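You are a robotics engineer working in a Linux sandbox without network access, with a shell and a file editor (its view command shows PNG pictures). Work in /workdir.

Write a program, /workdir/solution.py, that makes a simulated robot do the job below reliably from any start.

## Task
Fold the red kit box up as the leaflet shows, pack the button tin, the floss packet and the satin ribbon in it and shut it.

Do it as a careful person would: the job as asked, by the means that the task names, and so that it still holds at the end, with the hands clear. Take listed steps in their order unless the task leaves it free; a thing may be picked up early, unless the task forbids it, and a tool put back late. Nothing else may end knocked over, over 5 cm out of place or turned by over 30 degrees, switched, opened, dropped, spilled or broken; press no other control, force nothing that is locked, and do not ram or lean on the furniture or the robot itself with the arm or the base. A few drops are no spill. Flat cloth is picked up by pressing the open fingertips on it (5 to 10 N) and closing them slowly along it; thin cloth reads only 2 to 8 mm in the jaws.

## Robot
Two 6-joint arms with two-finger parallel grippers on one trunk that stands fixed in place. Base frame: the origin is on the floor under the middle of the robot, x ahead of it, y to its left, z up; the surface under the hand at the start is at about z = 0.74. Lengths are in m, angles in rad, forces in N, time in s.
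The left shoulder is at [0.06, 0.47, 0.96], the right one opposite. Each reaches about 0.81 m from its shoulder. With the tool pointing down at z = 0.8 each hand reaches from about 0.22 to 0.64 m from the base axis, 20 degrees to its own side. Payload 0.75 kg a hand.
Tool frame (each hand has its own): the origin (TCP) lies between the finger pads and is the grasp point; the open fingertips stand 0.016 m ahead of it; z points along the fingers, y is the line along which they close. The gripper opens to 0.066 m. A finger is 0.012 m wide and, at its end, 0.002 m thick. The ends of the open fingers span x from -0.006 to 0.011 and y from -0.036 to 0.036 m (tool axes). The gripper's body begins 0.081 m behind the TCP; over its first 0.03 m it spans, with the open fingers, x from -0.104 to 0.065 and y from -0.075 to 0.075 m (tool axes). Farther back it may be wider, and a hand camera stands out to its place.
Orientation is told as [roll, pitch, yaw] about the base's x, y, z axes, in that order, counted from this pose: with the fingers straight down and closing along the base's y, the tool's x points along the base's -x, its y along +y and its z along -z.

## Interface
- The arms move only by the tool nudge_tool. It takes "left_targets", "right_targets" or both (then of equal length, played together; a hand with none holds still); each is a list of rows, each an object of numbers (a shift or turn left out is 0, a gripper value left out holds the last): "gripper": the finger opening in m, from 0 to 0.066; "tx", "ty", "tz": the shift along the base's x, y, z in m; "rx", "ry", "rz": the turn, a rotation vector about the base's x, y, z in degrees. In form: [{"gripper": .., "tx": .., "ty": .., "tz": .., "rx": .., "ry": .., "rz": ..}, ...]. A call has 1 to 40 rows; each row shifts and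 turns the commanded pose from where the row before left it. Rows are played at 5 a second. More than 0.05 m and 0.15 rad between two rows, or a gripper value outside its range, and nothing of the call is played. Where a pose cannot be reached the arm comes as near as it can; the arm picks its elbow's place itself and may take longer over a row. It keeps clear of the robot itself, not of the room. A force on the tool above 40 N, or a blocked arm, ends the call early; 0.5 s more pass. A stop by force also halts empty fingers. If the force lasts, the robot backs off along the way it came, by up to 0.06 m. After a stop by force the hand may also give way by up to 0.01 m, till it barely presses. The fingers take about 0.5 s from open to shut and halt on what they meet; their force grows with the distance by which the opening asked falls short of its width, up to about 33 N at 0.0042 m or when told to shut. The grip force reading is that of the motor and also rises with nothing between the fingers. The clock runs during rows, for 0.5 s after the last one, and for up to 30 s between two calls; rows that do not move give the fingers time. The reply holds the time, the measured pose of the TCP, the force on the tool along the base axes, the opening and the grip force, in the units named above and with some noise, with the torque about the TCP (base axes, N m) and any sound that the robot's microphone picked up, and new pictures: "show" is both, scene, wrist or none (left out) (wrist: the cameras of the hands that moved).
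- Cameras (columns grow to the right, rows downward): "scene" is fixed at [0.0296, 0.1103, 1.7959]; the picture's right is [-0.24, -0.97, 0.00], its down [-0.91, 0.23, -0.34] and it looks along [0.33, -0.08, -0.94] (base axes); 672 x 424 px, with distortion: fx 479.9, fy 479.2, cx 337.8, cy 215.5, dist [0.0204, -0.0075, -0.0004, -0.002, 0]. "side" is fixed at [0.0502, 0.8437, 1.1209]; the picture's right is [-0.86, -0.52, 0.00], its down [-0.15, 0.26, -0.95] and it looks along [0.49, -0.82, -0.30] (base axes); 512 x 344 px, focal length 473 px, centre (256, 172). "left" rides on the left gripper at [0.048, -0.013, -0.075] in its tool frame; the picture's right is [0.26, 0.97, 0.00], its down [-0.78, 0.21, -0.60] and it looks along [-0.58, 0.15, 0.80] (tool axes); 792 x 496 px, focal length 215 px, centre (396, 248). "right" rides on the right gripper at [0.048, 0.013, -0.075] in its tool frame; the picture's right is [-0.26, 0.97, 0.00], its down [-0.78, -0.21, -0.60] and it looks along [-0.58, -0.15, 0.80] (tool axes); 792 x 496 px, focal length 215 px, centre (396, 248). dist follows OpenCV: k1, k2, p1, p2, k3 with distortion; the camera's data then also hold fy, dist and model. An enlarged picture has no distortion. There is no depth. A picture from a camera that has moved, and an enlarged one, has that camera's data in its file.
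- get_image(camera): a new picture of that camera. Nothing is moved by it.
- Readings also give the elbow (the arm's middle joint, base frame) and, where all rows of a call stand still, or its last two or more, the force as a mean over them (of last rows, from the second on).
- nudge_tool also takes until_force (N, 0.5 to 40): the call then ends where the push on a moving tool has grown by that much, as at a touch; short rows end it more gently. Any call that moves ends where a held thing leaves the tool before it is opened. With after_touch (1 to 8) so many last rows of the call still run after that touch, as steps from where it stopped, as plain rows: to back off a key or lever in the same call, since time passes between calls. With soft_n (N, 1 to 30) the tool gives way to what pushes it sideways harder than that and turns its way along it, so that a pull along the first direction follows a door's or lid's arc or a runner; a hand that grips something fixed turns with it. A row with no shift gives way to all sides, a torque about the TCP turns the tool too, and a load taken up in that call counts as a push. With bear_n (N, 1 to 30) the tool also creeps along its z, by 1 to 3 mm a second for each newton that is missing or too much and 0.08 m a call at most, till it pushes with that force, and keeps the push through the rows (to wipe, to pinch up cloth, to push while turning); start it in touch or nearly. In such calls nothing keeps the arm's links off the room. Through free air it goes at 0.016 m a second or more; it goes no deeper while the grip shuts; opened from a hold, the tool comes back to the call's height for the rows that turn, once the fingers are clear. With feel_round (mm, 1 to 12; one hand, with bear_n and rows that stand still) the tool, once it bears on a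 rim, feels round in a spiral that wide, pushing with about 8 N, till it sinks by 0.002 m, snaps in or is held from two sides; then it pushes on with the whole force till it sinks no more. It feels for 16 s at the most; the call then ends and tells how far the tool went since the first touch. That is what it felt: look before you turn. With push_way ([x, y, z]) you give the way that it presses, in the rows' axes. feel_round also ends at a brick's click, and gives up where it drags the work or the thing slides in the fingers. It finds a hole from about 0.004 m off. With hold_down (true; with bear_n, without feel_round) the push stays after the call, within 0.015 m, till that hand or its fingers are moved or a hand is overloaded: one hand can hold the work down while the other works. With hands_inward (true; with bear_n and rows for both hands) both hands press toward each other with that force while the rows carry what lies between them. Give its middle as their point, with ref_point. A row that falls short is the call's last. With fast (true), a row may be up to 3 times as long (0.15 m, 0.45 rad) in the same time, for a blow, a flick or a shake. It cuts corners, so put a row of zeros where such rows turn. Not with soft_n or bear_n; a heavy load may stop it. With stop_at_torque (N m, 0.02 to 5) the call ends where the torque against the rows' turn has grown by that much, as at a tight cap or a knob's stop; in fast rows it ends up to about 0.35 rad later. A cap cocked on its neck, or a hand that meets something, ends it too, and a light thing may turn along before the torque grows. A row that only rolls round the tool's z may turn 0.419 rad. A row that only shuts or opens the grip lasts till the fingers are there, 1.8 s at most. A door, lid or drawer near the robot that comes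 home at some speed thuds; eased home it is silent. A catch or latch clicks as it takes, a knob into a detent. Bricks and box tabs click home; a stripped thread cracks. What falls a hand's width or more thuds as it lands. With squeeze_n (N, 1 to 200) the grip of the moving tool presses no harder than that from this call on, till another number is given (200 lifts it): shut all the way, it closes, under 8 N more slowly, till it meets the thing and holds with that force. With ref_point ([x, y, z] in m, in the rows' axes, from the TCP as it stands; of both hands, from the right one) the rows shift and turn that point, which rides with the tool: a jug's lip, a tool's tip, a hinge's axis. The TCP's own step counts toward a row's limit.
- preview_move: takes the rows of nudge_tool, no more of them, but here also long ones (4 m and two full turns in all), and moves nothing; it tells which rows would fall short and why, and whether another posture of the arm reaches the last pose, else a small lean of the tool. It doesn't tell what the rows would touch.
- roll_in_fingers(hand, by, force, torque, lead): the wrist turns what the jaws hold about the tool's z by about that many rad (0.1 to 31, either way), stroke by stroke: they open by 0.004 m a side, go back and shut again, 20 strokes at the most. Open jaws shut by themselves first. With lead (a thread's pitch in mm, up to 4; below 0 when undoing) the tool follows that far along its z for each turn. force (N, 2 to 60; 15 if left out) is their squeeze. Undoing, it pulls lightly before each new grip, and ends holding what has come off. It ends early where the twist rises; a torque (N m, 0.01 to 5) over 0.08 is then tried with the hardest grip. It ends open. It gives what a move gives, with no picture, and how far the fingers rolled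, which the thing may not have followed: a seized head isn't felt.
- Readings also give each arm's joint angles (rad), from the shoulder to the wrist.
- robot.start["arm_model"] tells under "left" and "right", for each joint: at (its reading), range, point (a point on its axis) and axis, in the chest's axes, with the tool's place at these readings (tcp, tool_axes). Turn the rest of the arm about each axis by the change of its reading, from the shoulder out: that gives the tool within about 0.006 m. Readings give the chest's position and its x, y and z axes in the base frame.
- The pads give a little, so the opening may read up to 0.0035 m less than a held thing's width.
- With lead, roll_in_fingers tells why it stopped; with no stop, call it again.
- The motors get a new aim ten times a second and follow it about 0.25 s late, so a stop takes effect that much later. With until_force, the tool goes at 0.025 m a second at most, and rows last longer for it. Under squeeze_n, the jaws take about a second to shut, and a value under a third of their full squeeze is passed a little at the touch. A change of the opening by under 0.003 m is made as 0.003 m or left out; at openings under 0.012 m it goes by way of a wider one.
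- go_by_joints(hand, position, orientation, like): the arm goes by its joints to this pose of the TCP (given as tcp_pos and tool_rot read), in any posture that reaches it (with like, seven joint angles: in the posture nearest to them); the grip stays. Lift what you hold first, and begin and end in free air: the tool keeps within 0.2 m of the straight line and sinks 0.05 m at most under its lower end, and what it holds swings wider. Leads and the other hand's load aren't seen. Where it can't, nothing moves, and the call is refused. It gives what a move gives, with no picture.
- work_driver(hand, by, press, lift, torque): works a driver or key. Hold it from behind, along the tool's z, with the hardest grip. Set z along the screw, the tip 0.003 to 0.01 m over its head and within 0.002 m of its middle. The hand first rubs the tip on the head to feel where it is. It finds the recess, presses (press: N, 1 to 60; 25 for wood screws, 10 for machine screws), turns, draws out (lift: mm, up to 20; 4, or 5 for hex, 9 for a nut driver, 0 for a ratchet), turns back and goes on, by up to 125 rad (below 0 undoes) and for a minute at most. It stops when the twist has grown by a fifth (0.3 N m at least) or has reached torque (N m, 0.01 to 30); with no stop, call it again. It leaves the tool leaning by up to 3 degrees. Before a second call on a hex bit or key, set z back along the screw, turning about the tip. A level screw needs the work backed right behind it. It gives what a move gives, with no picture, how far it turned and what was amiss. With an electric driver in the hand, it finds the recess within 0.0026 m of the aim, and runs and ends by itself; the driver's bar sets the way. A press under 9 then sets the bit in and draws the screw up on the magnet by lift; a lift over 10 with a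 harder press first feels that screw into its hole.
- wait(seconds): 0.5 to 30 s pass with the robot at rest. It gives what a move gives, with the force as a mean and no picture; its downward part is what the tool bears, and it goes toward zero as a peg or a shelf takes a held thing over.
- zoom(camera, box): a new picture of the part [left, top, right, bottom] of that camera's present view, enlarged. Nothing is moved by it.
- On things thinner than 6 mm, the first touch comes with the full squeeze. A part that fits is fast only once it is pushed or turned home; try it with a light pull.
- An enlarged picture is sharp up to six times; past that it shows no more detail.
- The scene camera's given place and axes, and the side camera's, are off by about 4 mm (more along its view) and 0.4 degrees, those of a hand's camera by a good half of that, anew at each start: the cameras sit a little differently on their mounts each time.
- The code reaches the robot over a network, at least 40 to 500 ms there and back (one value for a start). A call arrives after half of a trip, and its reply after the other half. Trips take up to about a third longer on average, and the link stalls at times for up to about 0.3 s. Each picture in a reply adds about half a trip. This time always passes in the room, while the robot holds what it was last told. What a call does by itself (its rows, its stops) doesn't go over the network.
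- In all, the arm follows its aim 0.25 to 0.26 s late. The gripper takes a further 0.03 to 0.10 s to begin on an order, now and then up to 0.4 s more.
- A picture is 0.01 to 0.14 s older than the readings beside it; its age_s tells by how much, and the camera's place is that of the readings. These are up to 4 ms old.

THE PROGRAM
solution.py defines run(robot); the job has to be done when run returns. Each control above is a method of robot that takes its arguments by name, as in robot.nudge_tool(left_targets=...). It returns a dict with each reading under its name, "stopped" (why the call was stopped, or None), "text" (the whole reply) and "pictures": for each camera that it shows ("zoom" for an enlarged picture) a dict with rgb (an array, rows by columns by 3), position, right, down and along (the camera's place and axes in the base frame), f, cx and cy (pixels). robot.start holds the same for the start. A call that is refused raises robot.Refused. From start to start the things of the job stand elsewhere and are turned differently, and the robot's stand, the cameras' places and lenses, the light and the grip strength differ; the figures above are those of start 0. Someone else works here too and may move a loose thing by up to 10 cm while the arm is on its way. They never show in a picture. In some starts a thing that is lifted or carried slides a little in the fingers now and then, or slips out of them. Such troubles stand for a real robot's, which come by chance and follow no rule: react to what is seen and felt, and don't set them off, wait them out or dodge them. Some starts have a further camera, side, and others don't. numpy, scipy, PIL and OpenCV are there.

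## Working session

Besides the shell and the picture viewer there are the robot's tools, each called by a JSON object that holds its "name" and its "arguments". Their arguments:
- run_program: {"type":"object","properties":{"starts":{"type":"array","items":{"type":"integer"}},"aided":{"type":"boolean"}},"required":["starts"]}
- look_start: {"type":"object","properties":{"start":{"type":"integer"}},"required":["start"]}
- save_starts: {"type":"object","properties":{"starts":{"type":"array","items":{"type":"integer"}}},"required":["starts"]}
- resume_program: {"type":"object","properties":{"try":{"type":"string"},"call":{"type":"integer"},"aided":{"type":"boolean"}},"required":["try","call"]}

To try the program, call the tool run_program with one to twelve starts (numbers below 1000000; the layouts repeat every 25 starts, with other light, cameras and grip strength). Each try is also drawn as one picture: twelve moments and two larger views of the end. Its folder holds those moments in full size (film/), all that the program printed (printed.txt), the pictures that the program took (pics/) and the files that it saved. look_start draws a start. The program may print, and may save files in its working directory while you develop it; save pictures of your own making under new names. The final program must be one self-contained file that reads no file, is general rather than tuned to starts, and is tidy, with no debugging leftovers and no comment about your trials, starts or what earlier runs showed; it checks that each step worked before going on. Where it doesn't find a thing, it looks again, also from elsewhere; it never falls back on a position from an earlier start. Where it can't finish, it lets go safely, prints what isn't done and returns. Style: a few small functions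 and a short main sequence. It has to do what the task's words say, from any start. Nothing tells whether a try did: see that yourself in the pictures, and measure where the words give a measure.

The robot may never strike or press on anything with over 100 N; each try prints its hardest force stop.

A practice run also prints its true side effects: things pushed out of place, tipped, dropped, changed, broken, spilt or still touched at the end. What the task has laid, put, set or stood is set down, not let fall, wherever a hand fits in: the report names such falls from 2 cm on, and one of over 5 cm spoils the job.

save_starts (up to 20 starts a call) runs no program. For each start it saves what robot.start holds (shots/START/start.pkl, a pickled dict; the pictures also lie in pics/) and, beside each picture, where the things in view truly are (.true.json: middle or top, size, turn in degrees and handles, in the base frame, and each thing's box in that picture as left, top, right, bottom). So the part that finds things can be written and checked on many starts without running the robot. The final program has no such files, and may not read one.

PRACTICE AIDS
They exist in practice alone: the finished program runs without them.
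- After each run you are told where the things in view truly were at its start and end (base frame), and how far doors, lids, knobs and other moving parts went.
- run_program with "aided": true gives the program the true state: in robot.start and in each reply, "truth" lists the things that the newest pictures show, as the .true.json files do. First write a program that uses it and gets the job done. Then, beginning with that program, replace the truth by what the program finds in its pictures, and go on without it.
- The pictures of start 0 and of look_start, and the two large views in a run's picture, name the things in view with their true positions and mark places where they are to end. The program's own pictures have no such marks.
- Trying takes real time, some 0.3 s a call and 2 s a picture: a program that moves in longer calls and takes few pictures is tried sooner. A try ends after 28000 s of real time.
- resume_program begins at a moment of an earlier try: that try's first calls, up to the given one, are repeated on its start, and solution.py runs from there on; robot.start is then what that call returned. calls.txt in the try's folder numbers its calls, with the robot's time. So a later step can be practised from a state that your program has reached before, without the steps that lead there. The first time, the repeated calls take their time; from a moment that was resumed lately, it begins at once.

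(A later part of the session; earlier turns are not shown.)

```bash
cd /workdir && ls && wc -l src/*.py dev/*.py && cat src/a_geom.py src/b_arm.py
```

```text
dev
pics
runs
shots
solution.py
src
start0
    58 src/a_geom.py
   191 src/b_arm.py
    91 src/c_box.py
   276 src/d_vision.py
    89 src/e_job.py
   363 src/f_fold.py
    82 src/h_shut.py
    66 dev/check.py
    25 dev/common.py
    19 dev/e1.py
    18 dev/e2.py
    15 dev/e3.py
    30 dev/e4.py
    28 dev/e5.py
    24 dev/e6.py
    88 dev/harness.py
    21 dev/kin.py
    57 dev/lib0.py
    32 dev/lib1.py
    43 dev/looks.py
    10 dev/mk.py
    12 dev/mont.py
    14 dev/off.py
    26 dev/post.py
    17 dev/s1.py
    18 dev/s10.py
    15 dev/s11.py
     3 dev/s12.py
    25 dev/s2.py
    28 dev/s3.py
    62 dev/s4.py
    14 dev/s5.py
    46 dev/s6.py
    35 dev/s7.py
    33 dev/s8.py
     9 dev/s9.py
   101 dev/vis0.py
  2084 total
"""Fold the red kit box, pack the tin, the floss and the ribbon, and shut it.

Lengths are in mm and angles in degrees, except joint angles (rad).
"""
from itertools import product

import cv2
import numpy as np
from scipy.optimize import least_squares
from scipy.spatial.transform import Rotation

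TABLE = 740.0
X, Y, Z = np.eye(3)
inv, norm = np.linalg.inv, np.linalg.norm


class Trouble(Exception):
    """A step did not work."""


# ---------------------------------------------------------------- geometry

def unit(v):
    return np.asarray(v, float) / norm(v)


def pose(p=(0, 0, 0), R=np.eye(3)):
    T = np.eye(4)
    T[:3, :3], T[:3, 3] = R, p
    return T


def carry(T, points):
    return np.asarray(points) @ T[:3, :3].T + T[:3, 3]


def twist(x):
    """Pose from a shift and a rotation vector in degrees."""
    return pose(x[:3], cv2.Rodrigues(np.radians(np.asarray(x[3:6], float)))[0])


def turn(axis, angle, about=(0, 0, 0)):
    T = twist([0, 0, 0, *(angle * unit(axis))])
    return pose(about - T[:3, :3] @ about, T[:3, :3])


def rotation_between(A, B):
    return np.degrees(Rotation.from_matrix(B[:3, :3] @ A[:3, :3].T).as_rotvec())


def blend(A, B, share):
    R = twist([0, 0, 0, *(share * rotation_between(A, B))])[:3, :3] @ A[:3, :3]
    return pose(A[:3, 3] + share * (B[:3, 3] - A[:3, 3]), R)


def raised(T, by):
    return pose(by * Z) @ T


# -------------------------------------------------------------------- arms

UPPER_ARM, ELBOW_BEND, FOREARM, HAND = np.hypot(300, 60), np.arctan2(60, 300), 300.0, 200.0
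JOINT_LOW = np.array([-3.0, -1.7, 0.3, -2.8, 0.25, -2.95])
JOINT_HIGH = np.array([3.0, 1.19, 3.0, 2.8, 2.1, 2.95])
JOINT_LAG = np.array([6, 11, 7.5, 3, 2.5, 5]) * 1e-3
JOINT_STIFFNESS = np.array([85, 240, 240, 60, 125, 40]) * 1e3
OPEN, SHUT = 66.0, 0.0
ROW_TIME, STILL = 0.2, {"tx": 0.0}


def about_y(a):
    return np.array([[np.cos(a), 0, np.sin(a)], [0, 1, 0], [-np.sin(a), 0, np.cos(a)]])


def about_z(a):
    return np.array([[np.cos(a), -np.sin(a), 0], [np.sin(a), np.cos(a), 0], [0, 0, 1]])


def tool_axes(back, bulge):
    """Tool axes with the wrist toward `back` and the gripper's bulky side toward `bulge`."""
    z = -unit(back)
    y = unit(np.cross(bulge, z))
    return np.array([np.cross(y, z), y, z]).T


def fingertip(R, opening, finger=None, toward=(), depth=0):
    """Offset from the TCP to the fingertips' middle, or to the tip of the finger on the side `finger`.

    For each direction in `toward`, it is moved out to the surface of the fingers' last `depth` mm.
    """
    sides = (1, -1) if finger is None else (np.sign(R[:, 1] @ finger),)
    corners = np.array([R @ [x, side * (opening / 2 + y), 16 - d] for d in (0, depth) for side in sides
                        for x in (-3.5 - 0.4 * d, 7.5 + 0.25 * d) for y in (-0.35 + 0.1 * d, 1.15 + 0.45 * d)])
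    middle = corners[:len(corners) // 2].mean(axis=0)
    return middle + sum((way * max((corners - middle) @ way) for way in toward), np.zeros(3))


class Arm:
    """One arm: its kinematics, its calibration and the moves that it makes."""

    def __init__(self, robot, name):
        self.robot, self.name = robot, name
        self.side = 1 if name == "left" else -1
        self.shoulder = np.array([60.0, 470.0 * self.side, 960.0])
        self.zero, self.mount = np.zeros(6), np.eye(4)
        self.drag, self.load = np.array([0, 1.0, 0, 0, 0, 0]), np.zeros(3)
        self.take_readings(robot.start)
        self.planned = self.joints
        self.aim = self.forward(self.command(self.planned))

    def take_readings(self, reply):
        a, s = reply[self.name + "_joint angles"], self.side
        self.joints = np.array([-s * a[0], a[1], a[3], -s * a[4], a[5], -s * a[6]])
        self.opening = 1000 * reply[self.name + "_gripper_width"]

    def forward(self, q):
        forearm = about_z(q[0]) @ about_y(q[1] + q[2])
        R = forearm @ about_z(q[3]) @ about_y(q[4]) @ about_z(q[5])
        elbow = self.shoulder + about_z(q[0]) @ about_y(q[1] + ELBOW_BEND)[:, 2] * UPPER_ARM
        return pose(elbow + forearm[:, 2] * FOREARM + R[:, 2] * HAND, R)

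    def inverse(self, T):
        """The joint readings that put the tool at T, or None if it is out of reach."""
        w = T[:3, 3] - T[:3, 2] * HAND - self.shoulder
        d = norm(w)
        if not 100 < d < UPPER_ARM + FOREARM:
            return None
        lift = np.arccos((UPPER_ARM ** 2 + d ** 2 - FOREARM ** 2) / (2 * UPPER_ARM * d))
        elbow = np.arccos((UPPER_ARM ** 2 + FOREARM ** 2 - d ** 2) / (2 * UPPER_ARM * FOREARM))
        q = [np.arctan2(w[1], w[0]), np.arccos(w[2] / d) - lift - ELBOW_BEND, np.pi - elbow + ELBOW_BEND]
        M = (about_z(q[0]) @ about_y(q[1] + q[2])).T @ T[:3, :3]
        q += [np.arctan2(M[1, 2], M[0, 2]), np.arccos(np.clip(M[2, 2], -1, 1)), np.arctan2(M[2, 1], -M[2, 0])]
        q = np.array(q) - self.zero
        return q if np.all((JOINT_LOW < q) & (q < JOINT_HIGH)) else None

    def reaches(self, *poses):
        return all(self.inverse(T) is not None for T in poses)

    def solve(self, T):
        q = self.inverse(T)
        if q is None:
            raise Trouble(f"the {self.name} hand can't reach {T[:3, 3].round()}")
        return q

    @property
    def goal(self):
        return self.forward(self.planned + self.zero)

    @property
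    def tool(self):
        return self.forward(self.joints + self.zero)

    def command(self, q):
        """The joint command that, with sag, friction and the load, brings the joints to q."""
        T = self.forward(q)
        out = T[:2, 2] @ [np.cos(q[0]), np.sin(q[0])]
        upper, fore = np.sin(q[1] + ELBOW_BEND), np.sin(q[1] + q[2])
        sag = [0, 5.2 * upper + 24.5 * fore + 6.1 * out, 2.9 * fore + 1.3 * out, 0, 4.8 * out, 0]
        levers = np.array([carry(self.forward(q + dq) - T, 16 * Z) for dq in 1e-4 * np.eye(6)]) / 1e-4
        return q - 1e-3 * np.array(sag) + JOINT_LAG * self.drag + levers @ self.load / JOINT_STIFFNESS

    def line(self, start, *poses):
        """Joint path along straight lines from `start` through the poses."""
        path = []
        for A, B in zip((start, *poses), poses):
            steps = 1 + int(max(norm(B[:3, 3] - A[:3, 3]) / 6, norm(rotation_between(A, B)) / 3))
            path += [self.solve(blend(A, B, (k + 1) / steps)) for k in range(steps)]
        return path

    def rows(self, path, speeds, seconds=0.0):
        """Rows that follow a joint path with a gentle start and end."""
        path = np.array([self.planned, *path])
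        tools = [self.forward(q) for q in path]
        shift = norm(np.diff([T[:3, 3] for T in tools], axis=0), axis=1) / speeds
        swing = np.array([norm(rotation_between(A, B)) for A, B in zip(tools, tools[1:])]) / 30
        spin = abs(np.diff(path, axis=0)).max(axis=1) / 0.7
        clock = np.r_[0, np.cumsum(np.max([shift, swing, spin], axis=0) + 1e-9)]
        count = int(np.ceil(max(clock[-1], seconds) / ROW_TIME)) + 2
        k = np.arange(count)
        pace = np.cumsum(np.minimum(1, np.minimum((k + 1) / 2, (count - k) / 4)))
        times = pace / pace[-1] * clock[-1]
        return sum((self.step(np.array([np.interp(t, clock, joint) for joint in path.T])) for t in times), [])

    def step(self, q):
        """The rows that aim the joints at q."""
        self.drag = np.clip(self.drag + (q - self.planned) / 0.005, -1, 1)
        T = self.forward(self.command(q))
        step = np.r_[(T[:3, 3] - self.aim[:3, 3]) / 1000, rotation_between(self.aim, T)]
        parts = 1 + int(max(norm(step[:3]) / 0.049, norm(step[3:]) / 8.5))
        self.planned, self.aim = q, T
        return [dict(zip(("tx", "ty", "tz", "rx", "ry", "rz"), (step / parts).tolist()))] * parts

    def bear(self, load):
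        """The rows that make the fingertips push with this force from now on."""
        rows = []
        for self.load in np.linspace(self.load, load, 4)[1:]:
            rows += self.step(self.planned)
        return rows

    def move(self, *poses, speed=50, seconds=0.0):
        """The rows for straight lines through the poses."""
        return self.rows(self.line(self.goal, *poses), speed, seconds)

    def send(self, rows, **options):
        play({self: rows}, **options)

    def go(self, *poses, speed=50):
        self.send(self.move(*poses, speed=speed))

    def above(self, T, height):
        """T raised to a height over the table, and drawn toward the shoulder if the reach asks for it."""
        rise, home = max(0, TABLE + height - T[2, 3]), unit((self.shoulder - T[:3, 3]) * [1, 1, 0])
        options = [pose(rise * (Z + share * home)) @ T for share in (0, 0.15, 0.3, 0.6, 1)]
        return next(filter(self.reaches, options), options[0])

    def fly(self, T, opening=None, height=90):
        """Up, over through free air, and down to T."""
        above = self.above(T, height)
        up = self.line(self.goal, self.above(self.goal, height))
        over = list(np.linspace(up[-1], self.solve(above), 30)[1:])
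        down = self.line(above, T)
        rows = self.rows(up + over + down, np.repeat([120, 200, 120], [len(up), len(over), len(down)]))
        if opening is not None:
            clear = min(len(rows) - 1, 2 + len(up) // 4)
            rows[clear] = dict(rows[clear], gripper=opening / 1000)
        self.send(rows)
        slack = self.joints - self.planned
        self.aim = self.forward(self.command(self.planned) + 0.3 * slack)

    def grip(self, opening, squeeze=200):
        """Set the fingers, and return the opening that they came to."""
        self.send([{"gripper": opening / 1000}, STILL], squeeze_n=squeeze)
        return self.opening


def play(plans, **options):
    """Play each arm's rows, all at the same time."""
    count = max(map(len, plans.values()))
    for k in range(0, count, 40):
        targets = {arm.name + "_targets": (rows + [STILL] * count)[k:min(count, k + 40)] for arm, rows in plans.items()}
        reply = next(iter(plans)).robot.nudge_tool(**targets, **options)
        stop = reply["stopped"] or next((text for key, text in reply.items() if "out of reach" in key), None)
        for arm in plans:
            arm.take_readings(reply)
            if stop:
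                arm.planned, arm.drag, arm.load = arm.joints, np.zeros(6), np.zeros(3)
                arm.aim = arm.forward(arm.command(arm.planned))
        if stop:
            raise Trouble(stop)
```

```bash
cd /workdir && cat src/c_box.py src/d_vision.py
```

```text
# ----------------------------------------------------------------- the box
# Box axes: x toward the far side, y toward the front wall, z up, origin in the
# middle of the base. With the lid on the left, that frame is a mirror image.

CARD = 1.6
ENDS = {"far": 1, "near": -1}


def mirrored(outline):
    return [(-x, y) for x, y in reversed(outline)]


def both_halves(outline):
    return outline + mirrored(outline)


def box_panels():
    """name: (parent, direction away from the crease, place of the crease, flat outline)"""
    panels = {
        "base": (None, Y, 0, both_halves([(81, -84.6), (81, 84.6)])),
        "front": ("base", Y, 84.6, both_halves([(81.7, 84.6), (81.7, 136.6)])),
        "rim": ("front", Y, 136.6, both_halves([(78.5, 136.6), (78.5, 141.5)])),
        "inner": ("rim", Y, 141.5, both_halves([(78.5, 141.5), (75.4, 191.5), (62.4, 191.5),
                                                (59.8, 193.6), (29, 193.6), (26.5, 191.5)])),
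        "back": ("base", -Y, 84.6, both_halves([(80.8, -136.4), (80.8, -84.6)])),
        "lid": ("back", -Y, 136.4, both_halves([(77.6, -298.5), (77.6, -136.4)])),
        "flap": ("lid", -Y, 298.5, both_halves([(61.3, -343.3), (73.5, -298.5)])),
    }
    side = [(81, -82.2), (133, -82.2), (133, 82.2), (81, 82.2)]
    front_ear = [(131.3, 82.2), (131.3, 122.5), (121, 141.8), (83.4, 141.8), (83.4, 82.2)]
    back_ear = [(83.5, -82.2), (83.5, -138.9), (121.4, -138.9), (131.3, -119.5), (131.3, -82.2)]
    wing = [(77.6, -294.3), (122.3, -276.3), (122.3, -190.7), (113.3, -173.2), (104, -158.9),
            (95, -149.2), (85.5, -143), (77.6, -141.5)]
    for end, out, shape in (("far", X, list), ("near", -X, mirrored)):
        panels[end + " side"] = ("base", out, 81, shape(side))
        panels[end + " front ear"] = (end + " side", Y, 82.2, shape(front_ear))
        panels[end + " back ear"] = (end + " side", -Y, 82.2, shape(back_ear))
        panels[end + " wing"] = ("lid", out, 77.6, shape(wing))
    return panels


PANELS = box_panels()
SLOT = [(26.3, 78), (26.3, 82), (63.3, 82), (63.3, 78)]
SLOTS = [SLOT, mirrored(SLOT)]


class Box:
    """Where the box lies, and how far each crease is folded; the inner wall's angle includes the rim's."""

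    def __init__(self, frame, angles=None):
        self.frame = frame
        self.angles = dict(angles or dict.fromkeys(PANELS, 0.0))

    def folded(self, angles):
        return Box(self.frame, {**self.angles, **angles})

    def panel(self, name):
        """The transform from the flat blank to where this panel is now."""
        parent, out, crease, _ = PANELS[name]
        if parent is None:
            return self.frame
        angle = self.angles[name] - (self.angles["rim"] if name == "inner" else 0)
        return self.panel(parent) @ turn(np.cross(out, Z), angle, out * crease)

    def spot(self, name, along, out, above=0.0):
        """A place on a panel: along its crease, out from it, and above its inner face's plane."""
        _, direction, crease, _ = PANELS[name]
        sideways = abs(np.cross(direction, Z))
        return carry(self.panel(name), sideways * along + direction * (crease + out) + Z * above)

    def way(self, direction, name="base"):
        return self.panel(name)[:3, :3] @ direction

    def slope(self, name):
        """How steeply a panel rises from its crease."""
        return np.degrees(np.arcsin(self.way(PANELS[name][1], name)[2]))

    def corners(self):
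        return np.concatenate([carry(self.panel(name), np.pad(panel[3], ((0, 0), (0, 1))))
                               for name, panel in PANELS.items()])

    def axes(self, lean, bulge):
        """Tool axes with the wrist leaning by so many degrees toward the box's x and y."""
        return tool_axes(self.way([*np.tan(np.radians(lean)), 1]), self.way(bulge))


def lying_at(x, y, yaw, hand_side):
    """Frame of a box whose front wall faces the left (+1) or the right (-1) arm."""
    return pose((x, y, TABLE + CARD / 2), about_z(np.radians(yaw)) @ np.diag([1, hand_side, 1]))


# ------------------------------------------------------------------ vision

class View:
    """A picture with its camera."""

    def __init__(self, picture):
        self.rgb = picture["rgb"]
        U, _, V = np.linalg.svd(np.array([picture["right"], picture["down"], picture["along"]]).T)
        self.camera = pose(1000 * np.array(picture["position"]), U @ V)
        self.focal = np.array([picture["f"], picture.get("fy", picture["f"])])
        self.centre = np.array([picture["cx"], picture["cy"]]) - 0.5
        self.dist = picture.get("dist", [0] * 5)
        self.log = np.log(cv2.GaussianBlur(self.rgb.astype("f"), (0, 0), 0.7) + 6)
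        self.redness = self.log @ np.float32([1, -1.5, 0.5])
        dark = (self.log[..., 0] < np.log(120)) & (self.log[..., 0] - self.log[..., 2] < 0.55)
        self.votes = np.where(dark, 0, np.where(self.redness > 0.45, 1, -1)).astype("f")

    def project(self, points, camera=None):
        p = carry(inv(self.camera if camera is None else camera), points)
        x, y = np.moveaxis(p[..., :2] / np.maximum(p[..., 2:], 1), -1, 0)
        k1, k2, p1, p2, k3 = self.dist
        r = np.minimum(x * x + y * y, 2)
        s = 1 + r * (k1 + r * (k2 + r * k3))
        bent = [x * s + 2 * p1 * x * y + p2 * (r + 2 * x * x), y * s + p1 * (r + 2 * y * y) + 2 * p2 * x * y]
        return np.stack(bent, -1) * self.focal + self.centre

    def through(self, pixels):
        """Points on the lines of sight of these pixels."""
        rays = np.insert((pixels - self.centre) / self.focal, 2, 1, axis=-1)
        return carry(self.camera, 100 * rays)

    def shows(self, pixels):
        return np.all((pixels > 1) & (pixels < np.array(self.rgb.shape[1::-1]) - 2), axis=-1)


def sample(image, pixels):
    return cv2.remap(image, pixels.astype("f"), None, cv2.INTER_LINEAR, borderMode=cv2.BORDER_REPLICATE)


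def outline_samples(spacing=3.0):
    """Points along all panels' edges: the panel's number, the point, the outward normal."""
    found = []
    for number, (name, (_, _, _, outline)) in enumerate(PANELS.items()):
        for corners, sign in [(outline, 1)] + [(slot[::-1], -1) for slot in SLOTS if name == "base"]:
            corners = np.c_[corners, np.zeros(len(corners))]
            for a, b in zip(corners, np.roll(corners, -1, 0)):
                count = int(norm(b - a) / spacing)
                normal = sign * np.cross(unit(b - a), Z)
                found += [(number, a + (b - a) * (k + 0.5) / count, normal) for k in range(count)]
    return [np.array(column) for column in zip(*found)]


def blank_map():
    """The flat blank at two pixels a millimetre: each panel's number, and -1 beside it."""
    chart = np.full((1600, 1600), -1, np.int16)
    shapes = [(panel[3], number) for number, panel in enumerate(PANELS.values())] + [(s, -1) for s in SLOTS]
    for corners, number in shapes:
        cv2.fillPoly(chart, [np.int32(np.round(2 * np.array(corners) + 800))], number)
    return chart


EDGE_PANEL, EDGE_POINT, EDGE_NORMAL = outline_samples()
BLANK = blank_map()


def first_hit(frames, eye, points):
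    """The panel that each ray from the eye through a point meets first (-1: none), and how far off."""
    panel, depth = np.full(len(points), -1), np.full(len(points), np.inf)
    for number, frame in enumerate(inv(frames)):
        start, ray = carry(frame, eye), (points - eye) @ frame[:3, :3].T
        t = -start[2] / (ray[:, 2] + 1e-9)
        column, row = np.clip(2 * (start + t[:, None] * ray)[:, :2] + 800.5, 0, 1599).astype(int).T
        hit = (BLANK[row, column] == number) & (t > 0) & (t < depth)
        panel[hit], depth[hit] = number, t[hit]
    return panel, depth


def panel_frames(box):
    return np.array([box.panel(name) for name in PANELS])


def placed(frames, points, which=slice(None)):
    T = frames[EDGE_PANEL[which]]
    return np.einsum("nij,nj->ni", T[:, :3, :3], points) + T[:, :3, 3]


def visible_edges(view, camera, box):
    """The edge samples that should show: indices, flat points, pixels, normals, card behind them."""
    frames, eye = panel_frames(box), camera[:3, 3]
    middle, faces = placed(frames, EDGE_POINT), frames[EDGE_PANEL, :3, 2]
    facing = np.sum(faces * (eye - middle), axis=1) / norm(eye - middle, axis=1)
    flat = EDGE_POINT + np.sign(facing)[:, None] * Z * CARD / 2
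    pixels = view.project(placed(frames, flat), camera)
    along = view.project(placed(frames, flat + np.cross(Z, EDGE_NORMAL)), camera) - pixels
    outward = view.project(placed(frames, flat + EDGE_NORMAL), camera) - pixels
    normals = along[:, ::-1] * [1, -1] / (norm(along, axis=1)[:, None] + 1e-9)
    normals *= np.sign(np.sum(normals * outward, axis=1))[:, None]
    hidden = first_hit(frames, eye, placed(frames, EDGE_POINT - EDGE_NORMAL))[1] < 0.99
    behind = first_hit(frames, eye, placed(frames, EDGE_POINT + 3 * EDGE_NORMAL))[0]
    alike = (behind >= 0) & (abs(np.sum(faces * frames[behind, :3, 2], axis=1)) > 0.9)
    ahead = carry(inv(camera), middle)[:, 2] > 20
    which = np.flatnonzero(ahead & view.shows(pixels) & ~hidden & ~alike)
    return which, flat[which], pixels[which], normals[which], behind[which] >= 0


def edge_offsets(view, pixels, normals, on_card, reach):
    """How far along each normal the picture has the card's edge; NaN where it has none."""
    steps = np.arange(-reach - 2, reach + 2.1, 0.5)
    line = pixels[:, None] + steps[None, :, None] * normals[:, None]
    red, light = sample(view.redness, line), sample(view.log[..., 0], line)
    votes = sample(view.votes, line) * view.shows(line)
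    inner, outer = votes[:, :-8], votes[:, 8:]
    reddening, dimming = red[:, 3:-5] - red[:, 5:-3], light[:, 3:-5] - light[:, 5:-3]
    border = (inner > 0.5) & (outer < -0.5) & (red[:, :-8] - red[:, 8:] > 0.3)
    fold = (np.maximum(inner, outer) > 0.5) & (np.minimum(abs(inner), abs(outer)) > 0.3)
    slope = np.where(on_card[:, None], fold * (np.hypot(reddening, dimming) - 0.03), border * reddening)
    steps, index = steps[4:-4], np.arange(len(pixels))
    best = np.argmax(slope * np.exp(-0.5 * (steps / reach) ** 2), axis=1)
    around = np.arange(-2, 3)
    weight = np.maximum(slope[index[:, None], np.clip(best[:, None] + around, 0, len(steps) - 1)], 0) ** 2
    offsets = steps[best] + 0.5 * weight @ around / (weight.sum(axis=1) + 1e-9)
    return np.where(slope[index, best] > 0.03, offsets, np.nan)


def fit_edges(view, model, sigma, reaches=(40, 28, 18, 12, 8, 5, 3, 3)):
    """Fit model(x) -> (camera, box) to the picture. Returns x, its spread, and the samples that match."""
    sigma = np.array(sigma, float)
    x, spread, matched = 0 * sigma, sigma, np.array([], int)
    for reach in reaches:
        which, flat, pixels, normals, on_card = visible_edges(view, *model(x))
        if len(which) < 10:
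            break
        offsets = edge_offsets(view, pixels, normals, on_card, reach)
        ok = ~np.isnan(offsets)
        slopes = []
        for nudge in 0.01 * np.eye(len(x)):
            camera, box = model(x + nudge)
            moved = view.project(placed(panel_frames(box), flat[ok], which[ok]), camera) - pixels[ok]
            slopes.append(np.sum(moved * normals[ok], axis=1) / 0.01)
        J, step, scale = np.array(slopes).T, 0 * x, max(0.8, reach / 5)
        for _ in range(8):
            error = offsets[ok] - J @ step
            weight = np.where(on_card[ok], 0.1, 0.25) / (scale ** 2 + error ** 2)
            covariance = inv(J.T @ (weight[:, None] * J) + np.diag(sigma ** -2))
            step = covariance @ (J.T @ (weight * offsets[ok]) - x / sigma ** 2)
        x, spread, matched = x + step, np.sqrt(np.diag(covariance)), which[ok][abs(error) < 1.5]
    return x, spread, matched


def camera_from_blank(view, box):
    """The camera's pose as the flat blank shows it, or None if too little of it is seen."""
    pivot = view.camera @ pose(90 * Z)

    def model(x):
        return pivot @ twist(x) @ pose(-90 * Z), box

    x, spread, matched = fit_edges(view, model, [15, 15, 15, 4, 4, 4])
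    return model(x)[0] if len(matched) > 100 and spread[:3].max() < 1.5 else None


def shifted(box, x):
    """The box moved on the table by x, y and a turn."""
    return Box(pose([x[0], x[1], 0]) @ turn(Z, x[2], box.frame[:3, 3]) @ box.frame, box.angles)


def coverage(view, box):
    """For a grid of pixels: whether the box should cover each, and its vote for being card."""
    pixels = np.mgrid[:view.rgb.shape[1]:6, :view.rgb.shape[0]:6].reshape(2, -1).T
    covered = first_hit(panel_frames(box), view.camera[:3, 3], view.through(pixels))[0] >= 0
    return covered, view.votes[pixels[:, 1], pixels[:, 0]]


def overlap(view, box):
    covered, votes = coverage(view, box)
    return np.sum(covered & (votes > 0)) / max(1, np.sum(covered & (votes < 0) | (votes > 0)))


def likeness(view, box):
    """How well the picture shows the box in this shape: by its red area and by its edges."""
    covered, votes = coverage(view, box)
    _, _, pixels, normals, on_card = visible_edges(view, view.camera, box)
    if not len(pixels):
        return 0
    found = ~np.isnan(edge_offsets(view, pixels, normals, on_card, 2))
    return 3 * votes[covered].sum() + np.sum(found - 0.5 * abs(sample(view.votes, pixels[None])[0]))


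def scan(view, box, creases):
    """Try these creases at all angles, and keep the shape that fits the picture best."""
    spans = [range(0, 184 if name == "inner" else 116, 4 * len(creases)) for name in creases]
    shapes = [box.folded(dict(zip(creases, angles))) for angles in product(*spans)]
    return max(shapes, key=lambda shape: likeness(view, shape))


def refine(view, box, doubt, creases):
    """Fit the box's place, so far good to `doubt` mm, these creases, and those that still stand loose."""
    loose = [name for name in PANELS if ("side" in name or "ear" in name) and box.angles["inner"] < 170
             and max(box.angles[name], box.angles[PANELS[name][0]]) > 45]
    names = sorted({*creases, *loose})

    def model(x):
        return view.camera, shifted(box, x).folded({name: box.angles[name] + a for name, a in zip(names, x[3:])})

    sigma = [doubt, doubt, doubt / 3] + [8 if name in creases else 3 for name in names]
    reaches = [reach for reach in (30, 20, 12, 8, 5, 3, 3) if reach <= max(8, 3 * doubt)]
    return model(fit_edges(view, model, sigma, reaches)[0])[1]


# The table as seen from above: rows run along x and columns along y.
MAP_STEP = 2.5
MAP_X, MAP_Y = np.arange(0, 900, MAP_STEP), np.arange(-750, 750, MAP_STEP)
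MAP = np.stack(np.meshgrid(MAP_X, MAP_Y, indexing="ij"), -1)


def level(places, height):
    return np.insert(places, 2, TABLE + height, axis=-1)


def from_above(view, image, height=0.0):
    """A picture laid on a level plane; zero where it shows nothing."""
    points = level(MAP, height)
    pixels = view.project(points)
    laid = sample(image, pixels)
    laid[~view.shows(pixels) | (carry(inv(view.camera), points)[..., 2] < 20)] = 0
    return laid


def find_box(view, shapes):
    """Where on the table one of these shapes lies, or None."""
    votes = cv2.copyMakeBorder(from_above(view, view.votes), 160, 160, 160, 160, cv2.BORDER_CONSTANT)
    trials = []
    for box in shapes:
        places = MAP[:320, :320] - MAP[160, 160] + box.frame[:2, 3]
        hit = first_hit(panel_frames(box), view.camera[:3, 3], level(places, 0).reshape(-1, 3))[0]
        outline = (hit >= 0).reshape(320, 320).astype("f")
        for yaw in np.arange(-70, 71, 2.0):
            template = cv2.warpAffine(outline, cv2.getRotationMatrix2D((160, 160), yaw, 1), (320, 320))
            _, score, _, (column, row) = cv2.minMaxLoc(cv2.matchTemplate(votes, template, cv2.TM_CCORR))
            shift = np.array([row * MAP_STEP, MAP_Y[0] + column * MAP_STEP]) - box.frame[:2, 3]
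            trials.append((score / outline.sum(), shifted(box, [*shift, yaw])))
    score, box = max(trials, key=lambda trial: trial[0])
    return box if score > 0.4 else None


ITEMS = {"button tin": (70, 42), "floss packet": (85, 36), "satin ribbon": (50, 50)}
ITEM_HEIGHT = 18


def item_mask(view, name):
    """Where a view from above has the colour of this item."""
    colours = from_above(view, view.log, ITEM_HEIGHT)
    red, green, blue = np.moveaxis(colours, -1, 0)
    if name == "satin ribbon":
        around = cv2.medianBlur(np.uint8(40 * colours), 37) / 40
        mask = (green - around[..., 1] > 0.14) & (around[..., 0] - around[..., 2] > 0.3) & (red > blue)
    elif name == "button tin":
        mask = (blue - red > 0.25) & (blue - green > 0.18)
    else:
        mask = (green - red > 0.25) & (green - blue > 0.25)
    return np.uint8(mask & (abs(MAP[..., 1]) < 660) & (MAP[..., 0] > 170))


def find_item(view, name, tolerance=0.3):
    """An item's x, y and turn, from the patch of its colour that comes nearest to its outline; or None."""
    mask, best = item_mask(view, name), None
    fill = np.pi / 4 if name == "satin ribbon" else 0.95
    for shape in (mask, cv2.morphologyEx(mask, cv2.MORPH_CLOSE, np.ones((3, 3)))):
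        for contour in cv2.findContours(shape, cv2.RETR_EXTERNAL, cv2.CHAIN_APPROX_NONE)[0]:
            points = MAP[contour[:, 0, 1], contour[:, 0, 0]].astype("f")
            middle, sides, yaw = cv2.minAreaRect(points)
            size = np.sort(sides)[::-1] + 0.7 * MAP_STEP
            misfit = abs(size / ITEMS[name] - 1).sum() + abs(cv2.contourArea(points) / (np.prod(sides) + 1) - fill)
            if misfit < tolerance:
                tolerance, best = misfit, np.array([*middle, yaw + 90 * (sides[0] < sides[1])])
    return best
```

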